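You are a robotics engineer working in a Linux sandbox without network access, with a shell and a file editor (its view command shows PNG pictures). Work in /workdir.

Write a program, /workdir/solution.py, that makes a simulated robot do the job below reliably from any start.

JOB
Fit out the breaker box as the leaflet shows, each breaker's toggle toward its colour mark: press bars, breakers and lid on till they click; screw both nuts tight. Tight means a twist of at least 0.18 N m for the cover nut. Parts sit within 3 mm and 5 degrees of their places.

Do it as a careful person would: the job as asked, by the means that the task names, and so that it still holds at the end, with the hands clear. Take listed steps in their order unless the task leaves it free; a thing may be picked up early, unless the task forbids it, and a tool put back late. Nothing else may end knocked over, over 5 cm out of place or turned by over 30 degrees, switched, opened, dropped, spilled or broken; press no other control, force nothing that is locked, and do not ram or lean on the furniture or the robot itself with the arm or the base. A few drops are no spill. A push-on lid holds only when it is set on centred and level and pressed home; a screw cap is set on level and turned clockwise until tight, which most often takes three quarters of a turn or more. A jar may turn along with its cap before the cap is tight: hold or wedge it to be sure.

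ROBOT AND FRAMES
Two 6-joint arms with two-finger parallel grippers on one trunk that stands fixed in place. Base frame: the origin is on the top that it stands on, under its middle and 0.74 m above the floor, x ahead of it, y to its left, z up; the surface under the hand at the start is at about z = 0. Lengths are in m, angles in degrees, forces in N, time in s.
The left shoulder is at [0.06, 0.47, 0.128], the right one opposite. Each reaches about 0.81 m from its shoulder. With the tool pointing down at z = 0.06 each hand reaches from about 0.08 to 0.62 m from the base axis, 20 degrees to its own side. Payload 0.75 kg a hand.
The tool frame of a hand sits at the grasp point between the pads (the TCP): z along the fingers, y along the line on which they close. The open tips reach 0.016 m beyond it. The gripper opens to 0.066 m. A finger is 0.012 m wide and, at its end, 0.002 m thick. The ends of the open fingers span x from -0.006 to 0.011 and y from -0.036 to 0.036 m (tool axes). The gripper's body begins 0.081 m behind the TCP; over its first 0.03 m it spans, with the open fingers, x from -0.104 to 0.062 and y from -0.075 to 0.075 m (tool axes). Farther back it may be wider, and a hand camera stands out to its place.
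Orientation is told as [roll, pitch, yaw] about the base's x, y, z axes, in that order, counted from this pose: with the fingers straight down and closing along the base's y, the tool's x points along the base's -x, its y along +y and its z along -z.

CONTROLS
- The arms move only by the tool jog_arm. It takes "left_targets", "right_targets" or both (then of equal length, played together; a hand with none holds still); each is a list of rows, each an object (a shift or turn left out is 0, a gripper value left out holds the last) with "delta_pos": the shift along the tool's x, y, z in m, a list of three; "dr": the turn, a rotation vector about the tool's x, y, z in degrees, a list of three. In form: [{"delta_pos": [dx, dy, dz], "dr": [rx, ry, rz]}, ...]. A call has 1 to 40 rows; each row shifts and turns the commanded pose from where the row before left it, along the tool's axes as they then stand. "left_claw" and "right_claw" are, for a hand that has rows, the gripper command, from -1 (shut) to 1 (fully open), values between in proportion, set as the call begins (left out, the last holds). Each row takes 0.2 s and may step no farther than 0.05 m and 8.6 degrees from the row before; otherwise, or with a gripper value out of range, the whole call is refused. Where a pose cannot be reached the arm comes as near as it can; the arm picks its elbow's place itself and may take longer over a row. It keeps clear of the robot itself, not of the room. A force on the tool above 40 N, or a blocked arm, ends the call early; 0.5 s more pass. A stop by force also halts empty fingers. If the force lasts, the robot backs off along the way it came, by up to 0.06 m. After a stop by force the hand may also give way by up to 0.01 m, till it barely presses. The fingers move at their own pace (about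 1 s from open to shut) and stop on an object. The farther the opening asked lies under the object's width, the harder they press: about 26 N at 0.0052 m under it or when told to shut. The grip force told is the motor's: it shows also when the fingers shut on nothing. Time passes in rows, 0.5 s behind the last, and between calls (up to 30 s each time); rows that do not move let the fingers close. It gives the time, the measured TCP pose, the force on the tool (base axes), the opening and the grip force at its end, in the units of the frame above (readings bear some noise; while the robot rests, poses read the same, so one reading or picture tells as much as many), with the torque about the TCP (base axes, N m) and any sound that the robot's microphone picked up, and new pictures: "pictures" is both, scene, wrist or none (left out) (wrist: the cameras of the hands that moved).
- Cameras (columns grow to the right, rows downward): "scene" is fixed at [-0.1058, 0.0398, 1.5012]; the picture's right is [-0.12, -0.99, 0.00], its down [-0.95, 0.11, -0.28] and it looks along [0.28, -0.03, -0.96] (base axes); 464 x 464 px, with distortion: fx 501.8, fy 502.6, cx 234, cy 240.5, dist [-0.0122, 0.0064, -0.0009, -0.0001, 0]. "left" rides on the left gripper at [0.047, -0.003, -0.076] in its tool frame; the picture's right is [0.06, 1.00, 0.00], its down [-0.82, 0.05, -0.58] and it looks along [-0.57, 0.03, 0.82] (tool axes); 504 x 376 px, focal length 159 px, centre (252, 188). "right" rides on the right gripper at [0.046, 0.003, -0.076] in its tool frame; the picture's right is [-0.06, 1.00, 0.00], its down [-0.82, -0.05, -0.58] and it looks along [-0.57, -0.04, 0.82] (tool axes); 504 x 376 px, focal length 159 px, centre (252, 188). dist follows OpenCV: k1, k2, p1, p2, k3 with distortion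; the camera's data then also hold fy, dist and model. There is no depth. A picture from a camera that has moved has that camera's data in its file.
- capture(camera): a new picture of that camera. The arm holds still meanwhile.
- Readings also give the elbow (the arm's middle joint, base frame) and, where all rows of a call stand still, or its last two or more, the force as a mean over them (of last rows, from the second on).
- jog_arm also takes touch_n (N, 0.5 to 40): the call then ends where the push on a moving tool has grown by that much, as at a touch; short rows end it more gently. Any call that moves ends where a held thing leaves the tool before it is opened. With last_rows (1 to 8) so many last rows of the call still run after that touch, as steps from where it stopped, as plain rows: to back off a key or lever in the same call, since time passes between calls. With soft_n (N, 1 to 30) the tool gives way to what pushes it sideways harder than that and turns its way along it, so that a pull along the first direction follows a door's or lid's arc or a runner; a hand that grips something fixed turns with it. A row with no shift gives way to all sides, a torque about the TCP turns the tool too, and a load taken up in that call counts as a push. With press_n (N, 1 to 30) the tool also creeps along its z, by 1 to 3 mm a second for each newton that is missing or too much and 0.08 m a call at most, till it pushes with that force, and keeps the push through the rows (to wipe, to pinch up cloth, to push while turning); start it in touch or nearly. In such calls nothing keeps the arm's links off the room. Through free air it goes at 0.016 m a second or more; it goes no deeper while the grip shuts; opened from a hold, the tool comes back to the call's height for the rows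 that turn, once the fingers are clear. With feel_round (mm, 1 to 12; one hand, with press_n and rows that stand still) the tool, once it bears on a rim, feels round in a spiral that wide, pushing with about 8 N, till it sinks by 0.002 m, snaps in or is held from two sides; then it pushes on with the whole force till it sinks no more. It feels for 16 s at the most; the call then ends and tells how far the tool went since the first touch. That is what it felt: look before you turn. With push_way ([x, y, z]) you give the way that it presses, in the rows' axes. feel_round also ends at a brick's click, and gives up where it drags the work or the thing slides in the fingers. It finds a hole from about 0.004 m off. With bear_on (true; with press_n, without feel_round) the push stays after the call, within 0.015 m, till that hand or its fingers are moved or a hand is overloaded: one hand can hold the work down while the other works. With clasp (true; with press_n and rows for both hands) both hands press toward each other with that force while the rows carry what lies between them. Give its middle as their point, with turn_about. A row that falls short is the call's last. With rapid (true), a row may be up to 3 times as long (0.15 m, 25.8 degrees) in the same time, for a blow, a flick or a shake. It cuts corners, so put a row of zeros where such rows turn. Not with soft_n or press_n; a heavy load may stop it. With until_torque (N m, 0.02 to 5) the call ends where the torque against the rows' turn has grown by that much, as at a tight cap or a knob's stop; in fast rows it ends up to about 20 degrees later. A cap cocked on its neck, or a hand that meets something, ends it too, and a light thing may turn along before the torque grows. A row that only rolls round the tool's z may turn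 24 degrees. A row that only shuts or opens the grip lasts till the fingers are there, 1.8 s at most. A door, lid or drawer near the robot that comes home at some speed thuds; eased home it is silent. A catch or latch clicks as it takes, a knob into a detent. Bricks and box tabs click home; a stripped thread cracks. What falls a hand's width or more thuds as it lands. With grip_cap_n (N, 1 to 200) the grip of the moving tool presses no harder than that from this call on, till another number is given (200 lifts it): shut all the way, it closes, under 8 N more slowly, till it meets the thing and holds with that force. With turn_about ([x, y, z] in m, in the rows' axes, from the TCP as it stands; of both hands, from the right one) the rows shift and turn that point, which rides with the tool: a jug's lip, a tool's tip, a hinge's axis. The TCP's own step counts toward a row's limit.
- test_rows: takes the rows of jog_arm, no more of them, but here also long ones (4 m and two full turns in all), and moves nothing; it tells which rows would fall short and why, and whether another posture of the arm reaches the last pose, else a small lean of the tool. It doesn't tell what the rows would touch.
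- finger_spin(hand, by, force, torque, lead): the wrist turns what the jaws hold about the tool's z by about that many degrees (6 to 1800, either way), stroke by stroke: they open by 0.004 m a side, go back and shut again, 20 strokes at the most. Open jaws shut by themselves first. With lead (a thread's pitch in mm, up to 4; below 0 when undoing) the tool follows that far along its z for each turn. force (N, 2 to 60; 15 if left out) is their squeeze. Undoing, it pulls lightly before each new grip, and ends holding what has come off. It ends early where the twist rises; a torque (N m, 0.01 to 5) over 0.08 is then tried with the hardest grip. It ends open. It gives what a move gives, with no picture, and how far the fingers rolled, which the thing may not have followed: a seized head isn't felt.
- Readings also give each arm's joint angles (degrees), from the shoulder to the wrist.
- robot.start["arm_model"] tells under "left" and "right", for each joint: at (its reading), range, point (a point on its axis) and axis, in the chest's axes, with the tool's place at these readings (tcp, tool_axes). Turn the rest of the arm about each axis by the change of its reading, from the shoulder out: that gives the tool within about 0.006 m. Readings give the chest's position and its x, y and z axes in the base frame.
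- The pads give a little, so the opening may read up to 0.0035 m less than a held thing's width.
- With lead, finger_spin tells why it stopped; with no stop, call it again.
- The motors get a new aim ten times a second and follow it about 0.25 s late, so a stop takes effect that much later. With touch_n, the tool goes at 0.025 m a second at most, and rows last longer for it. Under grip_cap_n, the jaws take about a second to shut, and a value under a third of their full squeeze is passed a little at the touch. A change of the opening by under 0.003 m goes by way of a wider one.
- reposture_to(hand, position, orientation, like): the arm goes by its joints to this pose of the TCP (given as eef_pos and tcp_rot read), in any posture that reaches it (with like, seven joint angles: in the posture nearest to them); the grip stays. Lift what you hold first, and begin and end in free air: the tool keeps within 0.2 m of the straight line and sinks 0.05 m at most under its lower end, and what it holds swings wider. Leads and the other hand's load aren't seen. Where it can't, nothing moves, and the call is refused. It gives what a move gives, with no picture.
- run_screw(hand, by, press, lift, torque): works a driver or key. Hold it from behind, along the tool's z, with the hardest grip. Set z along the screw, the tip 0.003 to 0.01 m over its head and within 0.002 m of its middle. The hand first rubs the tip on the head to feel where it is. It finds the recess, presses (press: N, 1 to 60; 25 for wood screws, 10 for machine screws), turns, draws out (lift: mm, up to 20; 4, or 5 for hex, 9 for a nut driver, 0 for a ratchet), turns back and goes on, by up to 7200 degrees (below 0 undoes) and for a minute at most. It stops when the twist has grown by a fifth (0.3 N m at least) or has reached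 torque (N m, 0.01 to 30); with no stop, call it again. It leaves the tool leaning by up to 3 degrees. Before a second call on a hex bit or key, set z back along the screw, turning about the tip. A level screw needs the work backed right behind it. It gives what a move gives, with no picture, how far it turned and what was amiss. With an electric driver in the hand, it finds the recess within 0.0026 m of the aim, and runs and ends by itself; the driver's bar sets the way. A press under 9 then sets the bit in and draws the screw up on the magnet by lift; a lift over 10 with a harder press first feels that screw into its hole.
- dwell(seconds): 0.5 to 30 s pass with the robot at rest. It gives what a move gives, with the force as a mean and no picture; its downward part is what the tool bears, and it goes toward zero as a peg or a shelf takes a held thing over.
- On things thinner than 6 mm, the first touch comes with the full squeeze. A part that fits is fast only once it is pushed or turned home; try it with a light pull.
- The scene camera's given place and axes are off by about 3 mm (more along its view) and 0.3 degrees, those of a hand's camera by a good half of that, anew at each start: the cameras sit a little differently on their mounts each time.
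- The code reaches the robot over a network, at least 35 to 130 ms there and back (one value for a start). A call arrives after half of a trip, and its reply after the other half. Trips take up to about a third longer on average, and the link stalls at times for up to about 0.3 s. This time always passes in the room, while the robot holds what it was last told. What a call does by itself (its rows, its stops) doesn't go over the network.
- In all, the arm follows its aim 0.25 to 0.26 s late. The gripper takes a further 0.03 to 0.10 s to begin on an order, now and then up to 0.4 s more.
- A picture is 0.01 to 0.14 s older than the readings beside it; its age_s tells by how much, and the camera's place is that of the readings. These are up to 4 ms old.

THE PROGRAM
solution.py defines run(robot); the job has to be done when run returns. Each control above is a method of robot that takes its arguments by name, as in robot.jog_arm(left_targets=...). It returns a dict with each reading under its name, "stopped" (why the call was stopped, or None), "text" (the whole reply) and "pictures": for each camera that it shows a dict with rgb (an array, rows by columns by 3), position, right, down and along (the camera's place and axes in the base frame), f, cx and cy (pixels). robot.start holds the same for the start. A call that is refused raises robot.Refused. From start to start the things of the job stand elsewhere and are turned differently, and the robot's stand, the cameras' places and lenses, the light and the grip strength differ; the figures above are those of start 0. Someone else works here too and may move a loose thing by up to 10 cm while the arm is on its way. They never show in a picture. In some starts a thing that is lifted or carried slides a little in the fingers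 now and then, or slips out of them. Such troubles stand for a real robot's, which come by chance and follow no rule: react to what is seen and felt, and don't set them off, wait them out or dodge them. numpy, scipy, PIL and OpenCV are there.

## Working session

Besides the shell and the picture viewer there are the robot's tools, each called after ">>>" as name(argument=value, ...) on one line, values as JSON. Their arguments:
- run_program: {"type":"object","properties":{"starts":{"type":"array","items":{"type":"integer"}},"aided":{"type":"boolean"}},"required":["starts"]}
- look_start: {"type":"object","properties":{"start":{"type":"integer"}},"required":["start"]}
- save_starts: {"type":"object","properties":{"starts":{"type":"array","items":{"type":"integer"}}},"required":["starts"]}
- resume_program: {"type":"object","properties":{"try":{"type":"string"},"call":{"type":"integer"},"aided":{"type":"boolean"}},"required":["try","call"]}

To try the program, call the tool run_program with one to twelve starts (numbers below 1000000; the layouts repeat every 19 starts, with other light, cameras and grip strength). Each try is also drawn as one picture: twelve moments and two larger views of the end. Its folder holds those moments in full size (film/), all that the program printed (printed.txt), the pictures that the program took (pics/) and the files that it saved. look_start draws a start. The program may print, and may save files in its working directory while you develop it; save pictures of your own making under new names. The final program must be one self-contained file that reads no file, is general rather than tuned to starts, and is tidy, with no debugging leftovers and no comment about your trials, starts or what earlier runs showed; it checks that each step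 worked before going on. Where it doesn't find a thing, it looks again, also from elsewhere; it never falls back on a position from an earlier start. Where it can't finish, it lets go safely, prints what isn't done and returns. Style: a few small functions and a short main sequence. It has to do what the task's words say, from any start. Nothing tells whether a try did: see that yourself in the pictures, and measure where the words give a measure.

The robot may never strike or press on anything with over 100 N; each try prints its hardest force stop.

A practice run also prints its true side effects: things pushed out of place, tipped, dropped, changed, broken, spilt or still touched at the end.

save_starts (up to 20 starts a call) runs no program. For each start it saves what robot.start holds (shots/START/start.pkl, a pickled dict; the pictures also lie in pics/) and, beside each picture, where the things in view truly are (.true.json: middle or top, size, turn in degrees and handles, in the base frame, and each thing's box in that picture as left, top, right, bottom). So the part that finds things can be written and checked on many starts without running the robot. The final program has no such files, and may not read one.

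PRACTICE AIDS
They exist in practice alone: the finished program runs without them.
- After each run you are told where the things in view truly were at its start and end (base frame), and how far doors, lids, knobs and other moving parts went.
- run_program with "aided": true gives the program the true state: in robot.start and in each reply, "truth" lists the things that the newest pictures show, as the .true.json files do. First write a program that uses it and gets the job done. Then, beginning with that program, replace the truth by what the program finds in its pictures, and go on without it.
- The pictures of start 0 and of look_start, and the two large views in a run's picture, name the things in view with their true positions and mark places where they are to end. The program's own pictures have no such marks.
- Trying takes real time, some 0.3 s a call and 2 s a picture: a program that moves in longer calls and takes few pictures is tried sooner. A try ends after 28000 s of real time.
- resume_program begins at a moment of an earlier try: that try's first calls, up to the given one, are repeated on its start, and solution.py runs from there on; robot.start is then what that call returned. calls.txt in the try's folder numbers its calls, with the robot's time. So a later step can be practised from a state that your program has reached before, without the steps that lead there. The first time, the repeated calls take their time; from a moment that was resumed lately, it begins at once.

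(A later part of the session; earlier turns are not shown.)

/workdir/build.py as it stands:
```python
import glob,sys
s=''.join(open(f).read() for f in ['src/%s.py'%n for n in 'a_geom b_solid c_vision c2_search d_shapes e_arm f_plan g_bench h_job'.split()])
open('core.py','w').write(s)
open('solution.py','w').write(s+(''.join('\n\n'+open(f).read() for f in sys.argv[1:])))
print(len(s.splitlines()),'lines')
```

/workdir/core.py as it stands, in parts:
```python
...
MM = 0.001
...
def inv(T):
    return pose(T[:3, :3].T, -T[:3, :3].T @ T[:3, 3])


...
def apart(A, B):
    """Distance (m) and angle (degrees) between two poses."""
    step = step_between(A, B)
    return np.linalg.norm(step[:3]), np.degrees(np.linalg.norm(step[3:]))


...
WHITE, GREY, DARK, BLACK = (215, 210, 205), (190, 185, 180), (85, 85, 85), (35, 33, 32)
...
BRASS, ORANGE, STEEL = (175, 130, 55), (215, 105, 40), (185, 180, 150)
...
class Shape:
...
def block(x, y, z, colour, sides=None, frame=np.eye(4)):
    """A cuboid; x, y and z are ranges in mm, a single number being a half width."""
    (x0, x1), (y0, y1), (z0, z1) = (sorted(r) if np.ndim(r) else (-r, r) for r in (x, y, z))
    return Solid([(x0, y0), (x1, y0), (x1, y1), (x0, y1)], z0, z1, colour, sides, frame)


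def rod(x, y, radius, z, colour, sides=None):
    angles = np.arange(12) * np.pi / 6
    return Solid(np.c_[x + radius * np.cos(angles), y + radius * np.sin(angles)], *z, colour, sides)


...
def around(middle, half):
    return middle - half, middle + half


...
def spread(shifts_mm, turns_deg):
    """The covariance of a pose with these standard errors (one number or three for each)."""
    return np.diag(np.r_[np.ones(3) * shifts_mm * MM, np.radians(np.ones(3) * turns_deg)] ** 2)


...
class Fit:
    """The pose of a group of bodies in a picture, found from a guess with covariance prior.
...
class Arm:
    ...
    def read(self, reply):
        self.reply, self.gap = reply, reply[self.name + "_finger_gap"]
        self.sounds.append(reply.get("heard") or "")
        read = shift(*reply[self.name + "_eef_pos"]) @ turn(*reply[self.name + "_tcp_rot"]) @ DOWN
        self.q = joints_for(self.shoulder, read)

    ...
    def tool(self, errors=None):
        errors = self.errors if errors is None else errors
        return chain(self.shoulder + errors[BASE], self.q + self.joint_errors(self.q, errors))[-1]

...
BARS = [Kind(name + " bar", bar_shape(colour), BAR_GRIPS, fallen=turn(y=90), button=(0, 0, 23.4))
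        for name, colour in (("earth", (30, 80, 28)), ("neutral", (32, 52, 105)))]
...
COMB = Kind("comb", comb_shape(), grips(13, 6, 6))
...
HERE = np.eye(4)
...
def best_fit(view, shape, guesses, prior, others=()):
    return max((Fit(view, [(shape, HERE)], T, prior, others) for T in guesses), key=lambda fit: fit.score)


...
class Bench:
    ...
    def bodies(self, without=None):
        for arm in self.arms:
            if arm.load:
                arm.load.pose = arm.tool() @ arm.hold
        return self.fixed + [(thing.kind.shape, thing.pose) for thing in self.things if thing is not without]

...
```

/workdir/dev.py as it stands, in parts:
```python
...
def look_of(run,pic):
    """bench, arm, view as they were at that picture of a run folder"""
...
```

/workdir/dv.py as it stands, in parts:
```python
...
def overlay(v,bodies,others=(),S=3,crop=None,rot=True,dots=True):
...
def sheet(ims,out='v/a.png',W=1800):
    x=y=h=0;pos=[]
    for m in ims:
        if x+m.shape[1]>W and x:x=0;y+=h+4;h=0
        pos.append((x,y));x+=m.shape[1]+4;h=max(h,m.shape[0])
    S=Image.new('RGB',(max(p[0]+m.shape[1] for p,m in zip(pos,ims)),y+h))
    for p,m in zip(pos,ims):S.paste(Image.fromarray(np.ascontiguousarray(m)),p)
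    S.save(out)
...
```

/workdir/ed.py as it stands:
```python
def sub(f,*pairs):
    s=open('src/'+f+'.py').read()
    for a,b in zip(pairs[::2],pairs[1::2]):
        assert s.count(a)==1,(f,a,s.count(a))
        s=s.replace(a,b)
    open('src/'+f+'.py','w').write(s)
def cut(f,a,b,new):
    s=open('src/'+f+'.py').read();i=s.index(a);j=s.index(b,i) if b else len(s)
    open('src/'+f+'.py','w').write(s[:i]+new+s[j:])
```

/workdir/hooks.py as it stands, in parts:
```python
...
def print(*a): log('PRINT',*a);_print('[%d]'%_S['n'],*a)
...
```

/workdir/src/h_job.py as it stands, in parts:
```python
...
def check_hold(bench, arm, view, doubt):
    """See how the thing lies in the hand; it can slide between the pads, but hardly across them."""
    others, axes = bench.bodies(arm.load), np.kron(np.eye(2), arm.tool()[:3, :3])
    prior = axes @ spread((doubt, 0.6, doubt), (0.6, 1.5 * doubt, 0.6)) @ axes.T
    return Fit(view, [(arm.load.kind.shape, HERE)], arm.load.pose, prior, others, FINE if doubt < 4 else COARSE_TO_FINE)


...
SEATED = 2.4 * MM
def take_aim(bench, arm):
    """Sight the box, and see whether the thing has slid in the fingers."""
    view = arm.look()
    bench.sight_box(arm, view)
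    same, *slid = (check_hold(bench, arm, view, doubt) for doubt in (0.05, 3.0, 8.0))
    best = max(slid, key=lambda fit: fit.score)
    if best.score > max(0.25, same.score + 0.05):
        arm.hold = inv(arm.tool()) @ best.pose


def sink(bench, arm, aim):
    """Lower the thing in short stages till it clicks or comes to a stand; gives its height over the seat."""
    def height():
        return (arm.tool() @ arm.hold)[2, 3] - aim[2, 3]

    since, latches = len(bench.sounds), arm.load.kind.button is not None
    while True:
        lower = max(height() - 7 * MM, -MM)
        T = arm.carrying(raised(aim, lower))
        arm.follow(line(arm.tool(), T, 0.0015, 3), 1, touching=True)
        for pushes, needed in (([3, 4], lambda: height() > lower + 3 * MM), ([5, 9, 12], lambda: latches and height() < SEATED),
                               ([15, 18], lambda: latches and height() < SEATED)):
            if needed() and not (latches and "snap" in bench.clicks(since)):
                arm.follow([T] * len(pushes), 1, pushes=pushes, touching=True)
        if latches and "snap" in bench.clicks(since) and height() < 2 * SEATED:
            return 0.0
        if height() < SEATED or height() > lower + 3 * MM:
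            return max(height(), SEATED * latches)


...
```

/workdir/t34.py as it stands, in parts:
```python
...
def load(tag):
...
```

View /workdir/v/a.png

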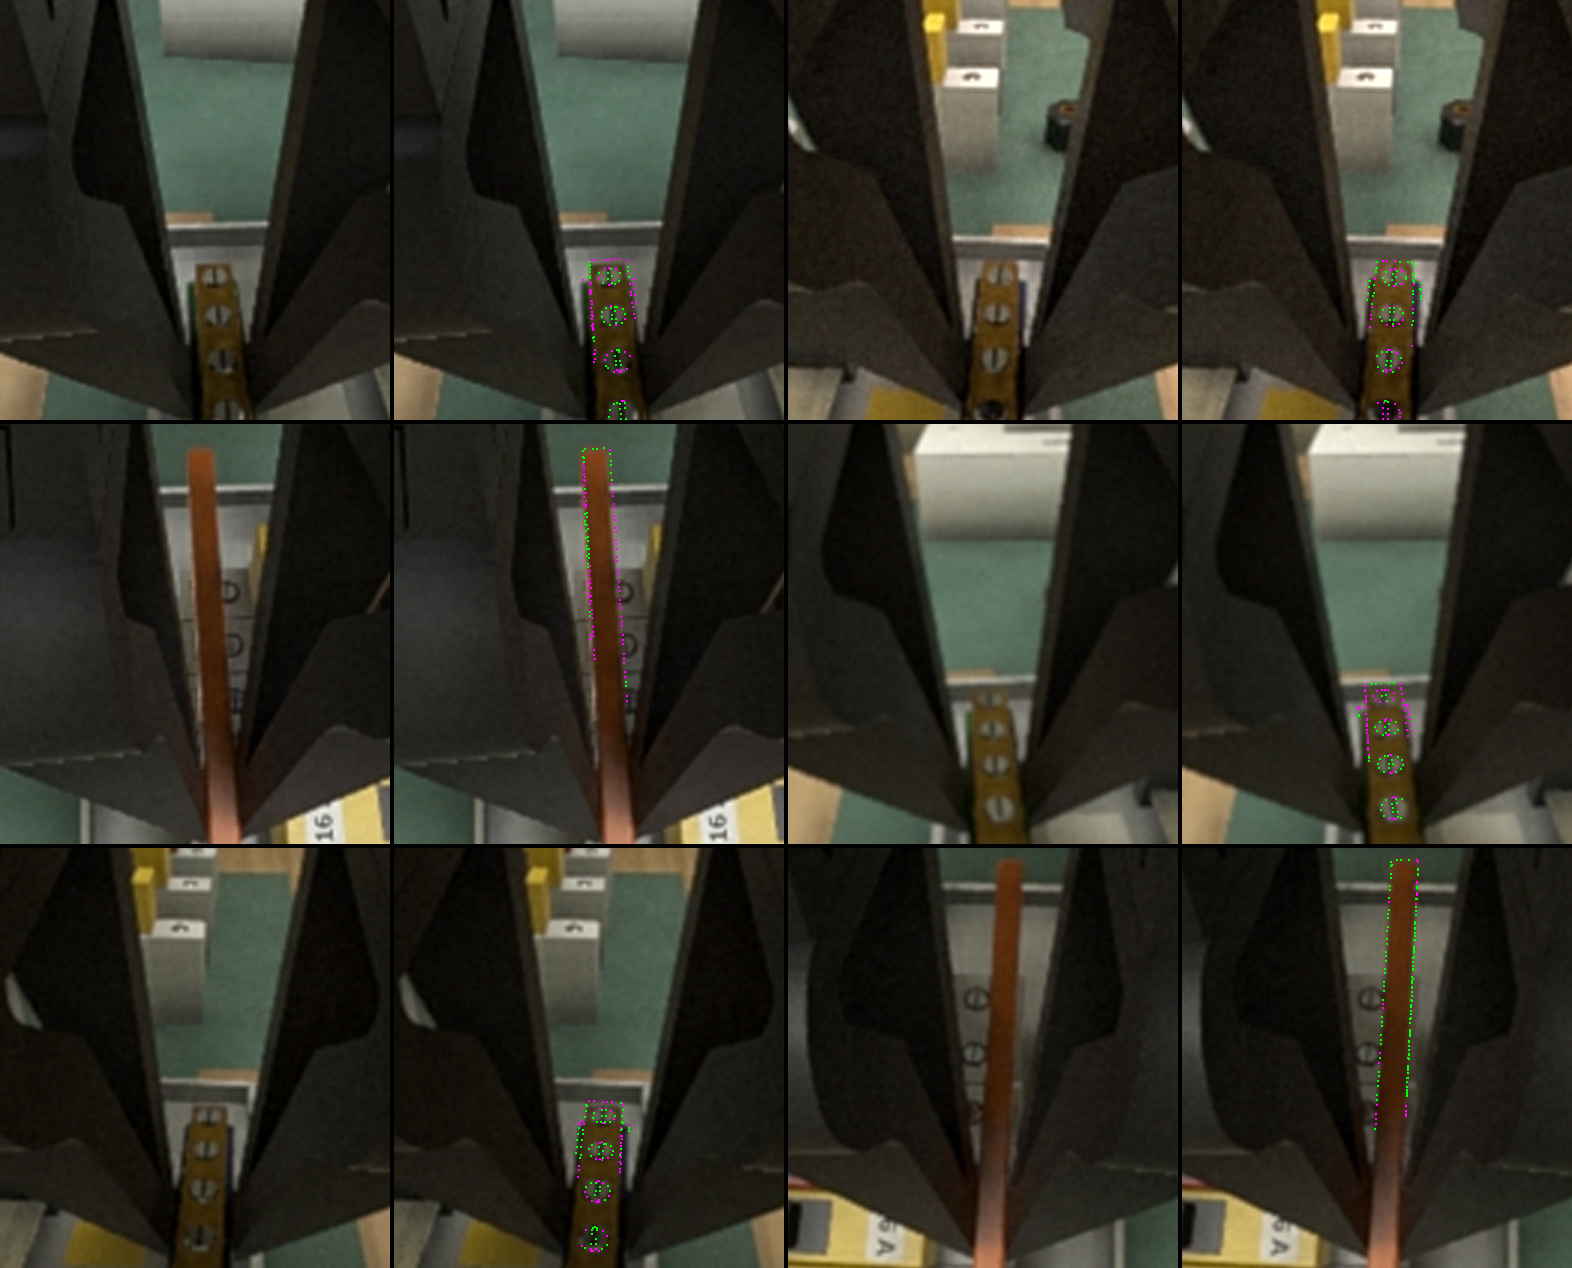

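```bash
cd /workdir; cat > t42.py <<'EOF'
exec(open('dev.py').read())
which=sys.argv[1]
def bar(colour,p):
    bw,bl,bh,w,l,h,r,pitch,sh,sl=p[:10]
    screws=[rod(0,k*pitch,r,(h,h+sh),GREY) for k in range(-2,3)]+[block(sl,around(k*pitch,r),(h+sh,h+sh+.1),BLACK) for k in range(-2,3)]
    return Shape(block(bw,bl,(0,bh),colour),block(w,l,(bh,h),BRASS),*screws)
def comb(colour,p): return Shape(block(p[0],p[1],(p[2],25),ORANGE))
mk,p,steps,kinds=(bar,[5.9,28,15,4,26,23,2.4,10.4,.4,.4],[.2,.4,.6,.2,.4,0,.15,.1,.3,.1],BARS) if which=='bar' else (comb,[3,81,10.1],[.15,.5,.6],[COMB])
data=[]
for run in ('018_start19','018_start21','017_start1','017_start0'):
  for l in pickle.load(open(f'runs/{run}/looks.pkl','rb')):
    if not l['things']: continue
    a=[a for a in l['arms'] if a['name']==l['arm']][0]
    b,a,v=look_of(run,l['pic']);b.bodies()
    for t in b.things:
        if t.kind in kinds and not t.step and apart(t.pose,a.tool())[0]<.09:
            f=best_fit(v,t.kind.shape,[t.pose],spread(1.5,1.5),b.bodies(t));data.append((v,f.pose,b.bodies(t),t.kind.shape.solids[0].colours[0],t is a.load))
print(len(data))
def ev(p): return np.array([Fit(v,[(mk(c,p),HERE)],T,spread(.7,.7),o,((3,1.),(2,1.))).score for v,T,o,c,h in data])
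held=np.array([d[4] for d in data]);best=ev(p);print(p,best[held].mean(),best[~held].mean(),flush=True)
for it in range(3):
    for i,s in enumerate(steps):
        for sg in (-1,1):
            q=list(p);q[i]+=sg*s
            if s==0 or q[i]<=0: continue
            e=ev(q)
            if e.mean()>best.mean()+.001: p,best=q,e;break
    print(np.round(p,2),best[held].mean(),best[~held].mean(),flush=True)
ims=[]
for v,T,o,c,h in data[:10]:
    f=Fit(v,[(mk(c,p),HERE)],T,spread(.7,.7),o,((3,1.),(2,1.)))
    ims+=[overlay(v,[(mk(c,p),f.pose)],o,4,'auto',dots=False),overlay(v,[(mk(c,p),f.pose)],o,4,'auto')]
sheet(ims,out='v/%s.png'%which,W=1700)
EOF
export OMP_NUM_THREADS=1 OPENBLAS_NUM_THREADS=1; (python3 t42.py bar > o1.txt 2>&1 & python3 t42.py comb > o2.txt 2>&1; wait); cat o1.txt o2.txt
```

```text
36
[5.9, 28, 15, 4, 26, 23, 2.4, 10.4, 0.4, 0.4] 0.3268907 0.38430732
[ 5.7  27.6  15.    4.2  26.   23.    2.55 10.4   0.4   0.3 ] 0.3465733 0.3952055
[ 5.5  27.6  15.    4.2  26.   23.    2.55 10.4   0.4   0.3 ] 0.3432392 0.40594152
[ 5.5  27.6  15.    4.2  26.   23.    2.55 10.4   0.4   0.3 ] 0.3432392 0.40594152
30
[3, 81, 10.1] 0.39527643 0.5045821
[ 3.  81.   9.5] 0.39659607 0.52035326
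[ 3.  81.   8.9] 0.39650983 0.5284343
[ 3.  81.   8.3] 0.4011224 0.5284001
```

View /workdir/v/bar.png

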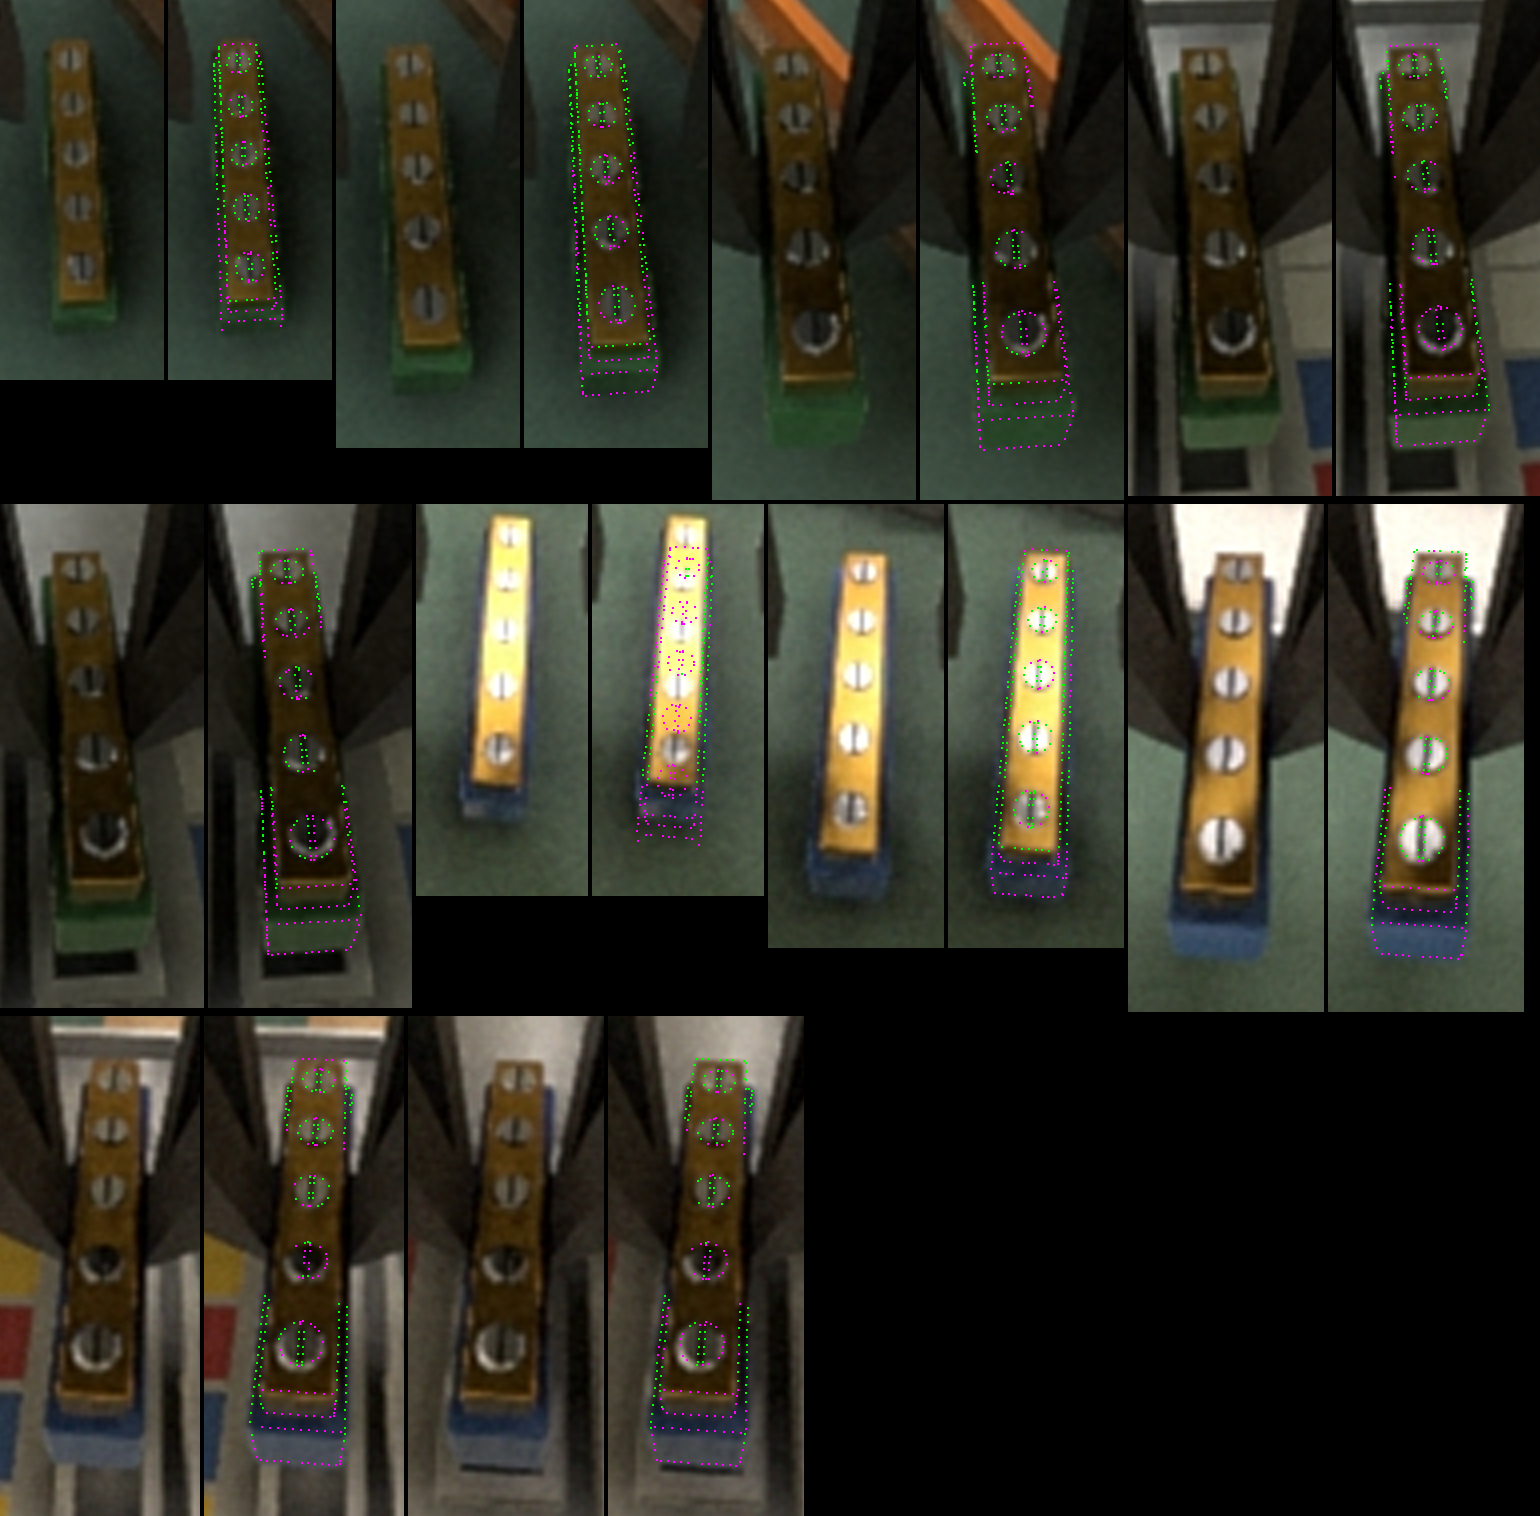

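```bash
cd /workdir; sed -i 's/\[5.9,28,15,4,26,23,2.4,10.4,.4,.4\],\[.2,.4,.6,.2,.4,0,.15,.1,.3,.1\]/[5.8,28,float(sys.argv[2]),4.2,26,23,2.55,10.4,.4,.3],[.2,.3,.6,.2,.3,0,.15,.1,.3,.1]/' t42.py; export OMP_NUM_THREADS=1 OPENBLAS_NUM_THREADS=1; (python3 t42.py bar 18.5 > o1.txt 2>&1 & python3 t42.py bar 17 > o2.txt 2>&1; wait); cat o1.txt o2.txt; python3 -c "
import json
for t in json.load(open('shots/0/pics/000_scene.true.json'))['things']: print(t['name'],t['size'])"
```

```text
36
[5.8, 28, 18.5, 4.2, 26, 23, 2.55, 10.4, 0.4, 0.3] 0.29901335 0.3891546
[ 5.6  27.7  17.9   4.2  26.3  23.    2.55 10.4   0.4   0.3 ] 0.3277822 0.3942679
[ 5.4  27.7  17.3   4.2  26.3  23.    2.55 10.4   0.4   0.3 ] 0.33093724 0.4019098
[ 5.4  27.4  17.3   4.2  26.3  23.    2.55 10.4   0.4   0.3 ] 0.33314568 0.40206033
36
[5.8, 28, 17.0, 4.2, 26, 23, 2.55, 10.4, 0.4, 0.3] 0.31724665 0.38868466
[ 5.6  28.3  16.4   4.2  26.   23.    2.55 10.4   0.4   0.3 ] 0.3387545 0.39649674
[ 5.6  28.3  16.4   4.2  26.   23.    2.55 10.4   0.4   0.3 ] 0.3387545 0.39649674
[ 5.6  28.3  16.4   4.2  26.   23.    2.55 10.4   0.4   0.3 ] 0.3387545 0.39649674
busbar comb [0.162, 0.006, 0.025]
breaker box cover [0.29, 0.17, 0.072]
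earth terminal bar [0.056, 0.012, 0.024]
neutral terminal bar [0.056, 0.012, 0.024]
main breaker block [0.036, 0.09, 0.074]
twenty amp breaker [0.018, 0.09, 0.074]
ten amp breaker [0.018, 0.09, 0.074]
sixteen amp breaker [0.018, 0.09, 0.074]
sixteen amp breaker [0.018, 0.09, 0.074]
twenty amp breaker [0.018, 0.09, 0.074]
ten amp breaker [0.018, 0.09, 0.074]
sixteen amp breaker [0.018, 0.09, 0.074]
cover nut [0.026, 0.026, 0.02]
cover nut [0.026, 0.026, 0.02]
window lid [0.178, 0.059, 0.023]
breaker box back [0.29, 0.17, 0.086]
```

View /workdir/v/bar.png

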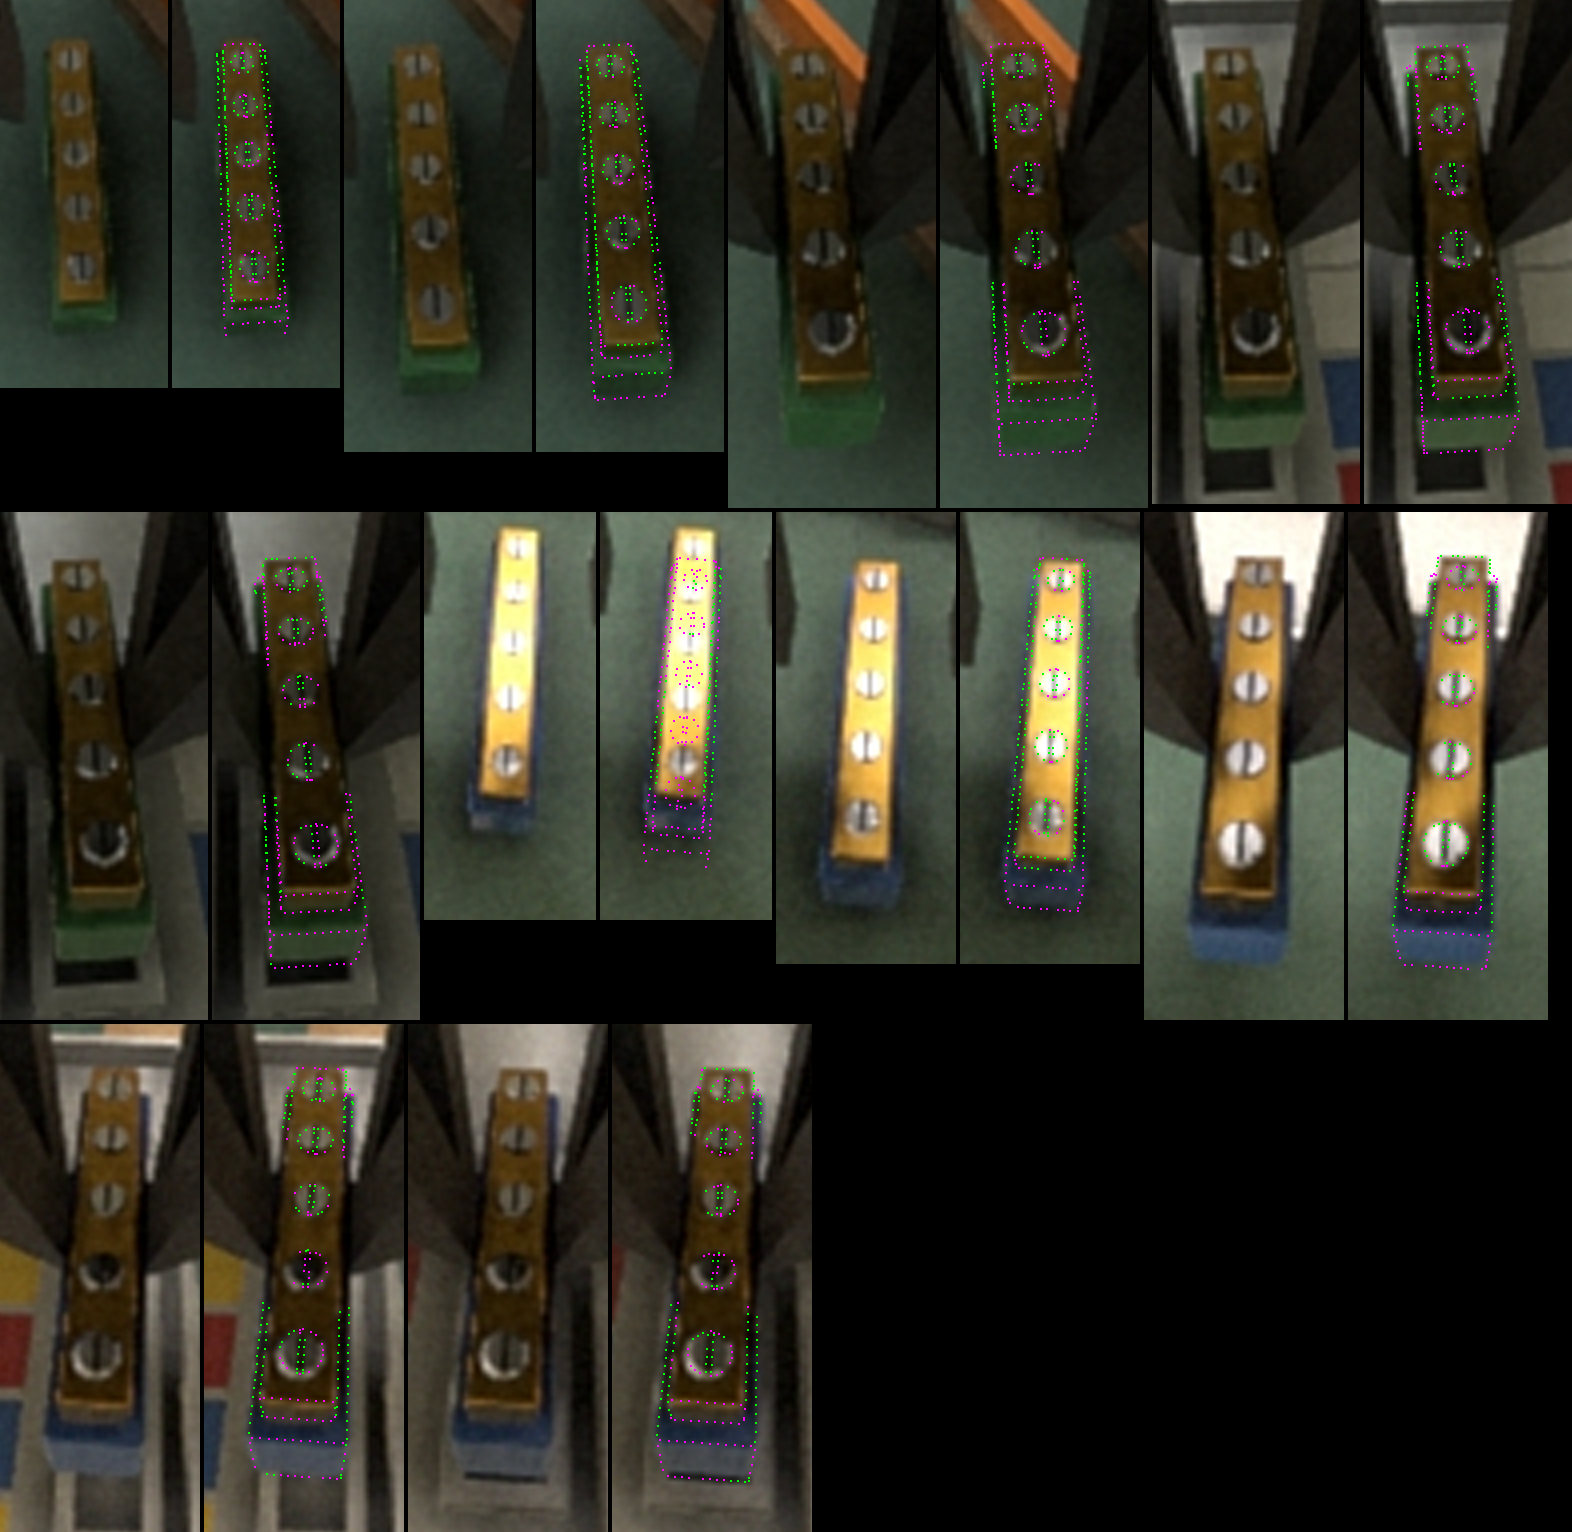

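```bash
cd /workdir; sed -i 's/\[5.8,28,float(sys.argv\[2\]),4.2,26,23,2.55,10.4,.4,.3\],\[.2,.3,.6,.2,.3,0,.15,.1,.3,.1\]/[5.8,28,float(sys.argv[2]),4.1,26,float(sys.argv[3]),2.55,10.4,.4,.3],[.2,.3,.6,.2,.3,.5,.15,.1,.3,.1]/' t42.py; export OMP_NUM_THREADS=1 OPENBLAS_NUM_THREADS=1; (python3 t42.py bar 14 20 > o1.txt 2>&1 & python3 t42.py bar 16 22 > o2.txt 2>&1; wait); cat o1.txt o2.txt
```

```text
36
[5.8, 28, 14.0, 4.1, 26, 20.0, 2.55, 10.4, 0.4, 0.3] 0.2605266 0.34917316
[ 5.8  28.   14.    4.3  26.   20.5   2.55 10.4   0.4   0.3 ] 0.28687128 0.37180725
[ 5.6 28.  14.   4.3 26.  21.   2.7 10.5  0.4  0.3] 0.3133534 0.38559672
[ 5.6 28.  14.   4.3 26.3 21.5  2.7 10.5  0.4  0.3] 0.32689407 0.3916883
36
[5.8, 28, 16.0, 4.1, 26, 22.0, 2.55, 10.4, 0.4, 0.3] 0.3145202 0.38567775
[ 5.6  28.   16.    4.1  26.   22.5   2.55 10.5   0.7   0.3 ] 0.3353664 0.39801776
[ 5.6  28.   15.4   4.1  26.   22.5   2.55 10.5   1.    0.3 ] 0.34110805 0.4034697
[ 5.6  27.7  15.4   4.3  26.   22.5   2.55 10.5   1.3   0.3 ] 0.3489394 0.40171546
```

```bash
cd /workdir; python3 - <<'EOF'
exec(open('/workdir/ed.py').read())
sub('h_job','''    same, *slid = (check_hold(bench, arm, view, doubt) for doubt in (0.05, 3.0, 8.0))
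    best = max(slid, key=lambda fit: fit.score)
    if best.score > max(0.25, same.score + 0.05):
        arm.hold = inv(arm.tool()) @ best.pose
''','''    same, near, far = (check_hold(bench, arm, view, doubt) for doubt in (0.05, 3.0, 8.0))
    slid = far if far.score > near.score + 0.05 else near
    if slid.score > max(0.25, same.score + 0.05):
        arm.hold = inv(arm.tool()) @ slid.pose
''','height() < 2 * SEATED:','height() < 12 * MM:')
EOF
python3 build.py hooks.py; ls resume.txt
```

```text
1511 lines
ls: cannot access 'resume.txt': No such file or directory
```

>>> run_program(starts=[24,36,31,28], aided=true)

```text
start 24: the program ran to its end; ended at 1380 s after 915 calls; force stops 0; side effects: none; picture: runs/019_start24/film.png
truly, at the start (base frame, m): busbar comb middle [0.46, 0.075, 0.024], turned -90.0 degrees; breaker box cover middle [0.428, 0.459, 0.044], turned -4.0 degrees; earth terminal bar middle [0.427, -0.101, 0.021], turned -174.0 degrees; neutral terminal bar middle [0.406, -0.051, 0.021], turned 107.0 degrees; main breaker block middle [0.264, -0.47, 0.037], turned -92.0 degrees; twenty amp breaker middle [0.395, -0.14, 0.046], turned -90.0 degrees; ten amp breaker middle [0.25, -0.26, 0.046], turned -90.0 degrees; sixteen amp breaker middle [0.25, -0.14, 0.046], turned -90.0 degrees; sixteen amp breaker middle [0.395, -0.26, 0.046], turned -90.0 degrees; twenty amp breaker middle [0.25, -0.32, 0.046], turned -90.0 degrees; ten amp breaker middle [0.395, -0.2, 0.046], turned -90.0 degrees; sixteen amp breaker middle [0.25, -0.2, 0.046], turned -90.0 degrees; cover nut middle [0.494, 0.004, 0.019], turned -24.0 degrees; cover nut middle [0.474, -0.157, 0.019], turned 18.0 degrees; window lid middle [0.325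, 0.287, 0.021], turned 0.0 degrees; breaker box work board middle [0.325, 0.075, 0.01], turned -90.0 degrees
truly, at the end (base frame, m): breaker box cover middle [0.262, 0.073, 0.059], turned -90.0 degrees; main breaker block middle [0.262, 0.137, 0.054], turned -90.0 degrees; twenty amp breaker middle [0.262, 0.036, 0.054], turned -90.0 degrees; ten amp breaker middle [0.262, 0.018, 0.054], turned -90.0 degrees; sixteen amp breaker middle [0.262, 0.0, 0.054], turned -90.0 degrees; sixteen amp breaker middle [0.262, 0.055, 0.054], turned -90.0 degrees; twenty amp breaker middle [0.262, 0.109, 0.054], turned -90.0 degrees; ten amp breaker middle [0.262, 0.091, 0.054], turned -90.0 degrees; sixteen amp breaker middle [0.262, 0.073, 0.054], turned -90.0 degrees; cover nut middle [0.262, -0.052, 0.09], turned -81.0 degrees; cover nut middle [0.262, 0.198, 0.09], turned 33.0 degrees; window lid middle [0.262, 0.073, 0.099], turned -90.0 degrees; breaker box back middle [0.262, 0.073, 0.052], turned -90.0 degrees; breaker box work board middle [0.322, 0.073, 0.01], turned -90.0 degrees
[220] Mishap: the earth bar does not go in.
[845] Mishap: the fingers have no hold on the nut.

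start 36: the program ran to its end; ended at 634 s after 321 calls; force stops 0; side effects: none; picture: runs/019_start36/film.png
truly, at the start (base frame, m): busbar comb middle [0.51, 0.075, 0.024], turned -90.0 degrees; breaker box cover middle [0.424, 0.504, 0.045], turned 94.0 degrees; earth terminal bar middle [0.589, -0.194, 0.006], turned -124.0 degrees; neutral terminal bar middle [0.516, 0.243, 0.021], turned 30.0 degrees; main breaker block middle [0.283, -0.428, 0.018], turned -79.0 degrees; twenty amp breaker middle [0.445, -0.14, 0.046], turned -90.0 degrees; ten amp breaker middle [0.3, -0.26, 0.046], turned -90.0 degrees; sixteen amp breaker middle [0.3, -0.14, 0.046], turned -90.0 degrees; sixteen amp breaker middle [0.445, -0.26, 0.046], turned -90.0 degrees; twenty amp breaker middle [0.3, -0.32, 0.046], turned -90.0 degrees; ten amp breaker middle [0.445, -0.2, 0.046], turned -90.0 degrees; sixteen amp breaker middle [0.3, -0.2, 0.046], turned -90.0 degrees; cover nut middle [0.246, 0.273, 0.019], turned -24.0 degrees; cover nut middle [0.217, -0.235, 0.019], turned 124.0 degrees; window lid middle [0.375, 0.287, 0.021], turned 0.0 degrees; breaker box back middle [0.315, 0.075, 0.052], turned -90.0 degrees
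truly, at the end (base frame, m): busbar comb middle [0.51, 0.075, 0.024], turned -90.0 degrees; breaker box cover middle [0.424, 0.504, 0.045], turned 94.0 degrees; earth terminal bar middle [0.589, -0.194, 0.006], turned -124.0 degrees; neutral terminal bar middle [0.516, 0.243, 0.021], turned 30.0 degrees; main breaker block middle [0.283, -0.428, 0.018], turned -79.0 degrees; twenty amp breaker middle [0.445, -0.14, 0.046], turned -90.0 degrees; ten amp breaker middle [0.3, -0.26, 0.046], turned -90.0 degrees; sixteen amp breaker middle [0.3, -0.14, 0.046], turned -90.0 degrees; sixteen amp breaker middle [0.445, -0.26, 0.046], turned -90.0 degrees; twenty amp breaker middle [0.3, -0.32, 0.046], turned -90.0 degrees; ten amp breaker middle [0.445, -0.2, 0.046], turned -90.0 degrees; sixteen amp breaker middle [0.3, -0.2, 0.046], turned -90.0 degrees; cover nut middle [0.246, 0.273, 0.019], turned -24.0 degrees; cover nut middle [0.217, -0.235, 0.019], turned 124.0 degrees; window lid middle [0.375, 0.287, 0.021], turned 0.0 degrees; breaker box back middle [0.315, 0.075, 0.052], turned -90.0 degrees
[118] Mishap: no earth bar is to be seen.
[228] Mishap: no earth bar is to be seen.
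               ~~~~~~~~^^
  File "solution.py", line 1573, in _lk
    v=_look(s);_S['looks'].append(dict(_snap(_S['bench']),pic=_S['pic'],arm=s.name,pose=v.pose,truth=_S['truth']));log('look pic',_S['pic'],s.name,_p(s.tool()));return v
  File "solution.py", line 611, in look
    reply = self.robot.capture(camera=self.name)
  File "solution.py", line 1544, in call
    if _S['clock']>_S.get('cap',1500) or _S['clock']-_S.get('tstep',0)>420: raise RuntimeError('dev cap')
                                                                            ^^^^^^^^^^^^^^^^^^^^^^^^^^^^^
RuntimeError: dev cap

start 31: the program ran to its end; ended at 902 s after 574 calls; force stops 0; side effects: none; picture: runs/019_start31/film.png
truly, at the start (base frame, m): busbar comb middle [0.51, 0.025, 0.024], turned -90.0 degrees; breaker box cover middle [0.359, 0.468, 0.045], turned 74.0 degrees; earth terminal bar middle [0.529, -0.237, 0.021], turned -110.0 degrees; neutral terminal bar middle [0.455, -0.134, 0.021], turned 120.0 degrees; main breaker block middle [0.532, -0.344, 0.046], turned -7.0 degrees; twenty amp breaker middle [0.445, -0.19, 0.046], turned -90.0 degrees; ten amp breaker middle [0.3, -0.31, 0.046], turned -90.0 degrees; sixteen amp breaker middle [0.3, -0.19, 0.046], turned -90.0 degrees; sixteen amp breaker middle [0.445, -0.31, 0.046], turned -90.0 degrees; twenty amp breaker middle [0.3, -0.37, 0.046], turned -90.0 degrees; ten amp breaker middle [0.445, -0.25, 0.046], turned -90.0 degrees; sixteen amp breaker middle [0.3, -0.25, 0.046], turned -90.0 degrees; cover nut middle [0.54, -0.177, 0.019], turned -54.0 degrees; cover nut middle [0.525, -0.09, 0.019], turned 102.0 degrees; window lid middle [0.281, 0.263, 0.021], turned -180.0 degrees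; breaker box back middle [0.315, 0.025, 0.052], turned -90.0 degrees
truly, at the end (base frame, m): breaker box cover middle [0.314, 0.027, 0.059], turned 90.0 degrees; main breaker block middle [0.314, 0.09, 0.054], turned -90.0 degrees; twenty amp breaker middle [0.314, -0.011, 0.054], turned -90.0 degrees; ten amp breaker middle [0.314, -0.029, 0.054], turned -90.0 degrees; sixteen amp breaker middle [0.314, -0.047, 0.054], turned -90.0 degrees; sixteen amp breaker middle [0.314, 0.026, 0.054], turned -90.0 degrees; twenty amp breaker middle [0.314, 0.062, 0.054], turned -90.0 degrees; ten amp breaker middle [0.314, 0.044, 0.054], turned -90.0 degrees; sixteen amp breaker middle [0.314, 0.008, 0.054], turned -90.0 degrees; cover nut middle [0.314, 0.151, 0.09], turned -55.0 degrees; cover nut middle [0.525, -0.09, 0.019], turned 103.0 degrees; window lid middle [0.281, 0.263, 0.021], turned -180.0 degrees; breaker box back middle [0.314, 0.026, 0.052], turned -90.0 degrees
[501] Mishap: there is no way to take the nut to its place.
[519] Mishap: there is no way to take the nut to its place.
[535] Mishap: there is no way to take the nut to its place.
[551] Mishap: there is no way to take the nut to its place.
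[559] Mishap: there is no way to take the nut to its place.
[571] Mishap: there is no way to take the nut to its place.
[571] Stopped: the nut could not be fitted. Not done: nut, lid.

start 28: the program ran to its end; ended at 878 s after 555 calls; force stops 0; side effects: none; picture: runs/019_start28/film.png
truly, at the start (base frame, m): busbar comb middle [0.46, -0.025, 0.024], turned -90.0 degrees; breaker box cover middle [0.341, 0.365, 0.045], turned -15.0 degrees; earth terminal bar middle [0.417, -0.001, 0.021], turned -151.0 degrees; neutral terminal bar middle [0.349, -0.21, 0.021], turned -178.0 degrees; main breaker block middle [0.155, -0.322, 0.046], turned 27.0 degrees; twenty amp breaker middle [0.395, -0.24, 0.046], turned -90.0 degrees; ten amp breaker middle [0.25, -0.36, 0.046], turned -90.0 degrees; sixteen amp breaker middle [0.25, -0.24, 0.046], turned -90.0 degrees; sixteen amp breaker middle [0.395, -0.36, 0.046], turned -90.0 degrees; twenty amp breaker middle [0.25, -0.42, 0.046], turned -90.0 degrees; ten amp breaker middle [0.395, -0.3, 0.046], turned -90.0 degrees; sixteen amp breaker middle [0.25, -0.3, 0.046], turned -90.0 degrees; cover nut middle [0.207, 0.148, 0.019], turned -11.0 degrees; cover nut middle [0.388, -0.086, 0.019], turned -164.0 degrees; window lid middle [0.325, 0.187, 0.021], turned 0.0 degrees
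truly, at the end (base frame, m): breaker box cover middle [0.264, -0.024, 0.059], turned -90.0 degrees; main breaker block middle [0.264, 0.04, 0.054], turned -90.0 degrees; twenty amp breaker middle [0.264, -0.061, 0.054], turned -90.0 degrees; ten amp breaker middle [0.264, -0.079, 0.054], turned -90.0 degrees; sixteen amp breaker middle [0.264, -0.042, 0.054], turned -90.0 degrees; sixteen amp breaker middle [0.264, -0.097, 0.054], turned -90.0 degrees; twenty amp breaker middle [0.264, 0.012, 0.054], turned -90.0 degrees; ten amp breaker middle [0.264, -0.006, 0.054], turned -91.0 degrees; sixteen amp breaker middle [0.264, -0.024, 0.054], turned -90.0 degrees; cover nut middle [0.264, 0.101, 0.09], turned 6.0 degrees; cover nut middle [0.388, -0.086, 0.019], turned -164.0 degrees; window lid middle [0.325, 0.187, 0.021], turned 0.0 degrees; breaker box back middle [0.264, -0.024, 0.052], turned -90.0 degrees; breaker box work board middle [0.325, -0.025, 0.01], turned -90.0 degrees
[486] Mishap: there is no way to take the nut to its place.
[500] Mishap: there is no way to take the nut to its place.
[516] Mishap: there is no way to take the nut to its place.
[532] Mishap: there is no way to take the nut to its place.
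[540] Mishap: there is no way to take the nut to its place.
[552] Mishap: there is no way to take the nut to its place.
[552] Stopped: the nut could not be fitted. Not done: nut, lid.
```

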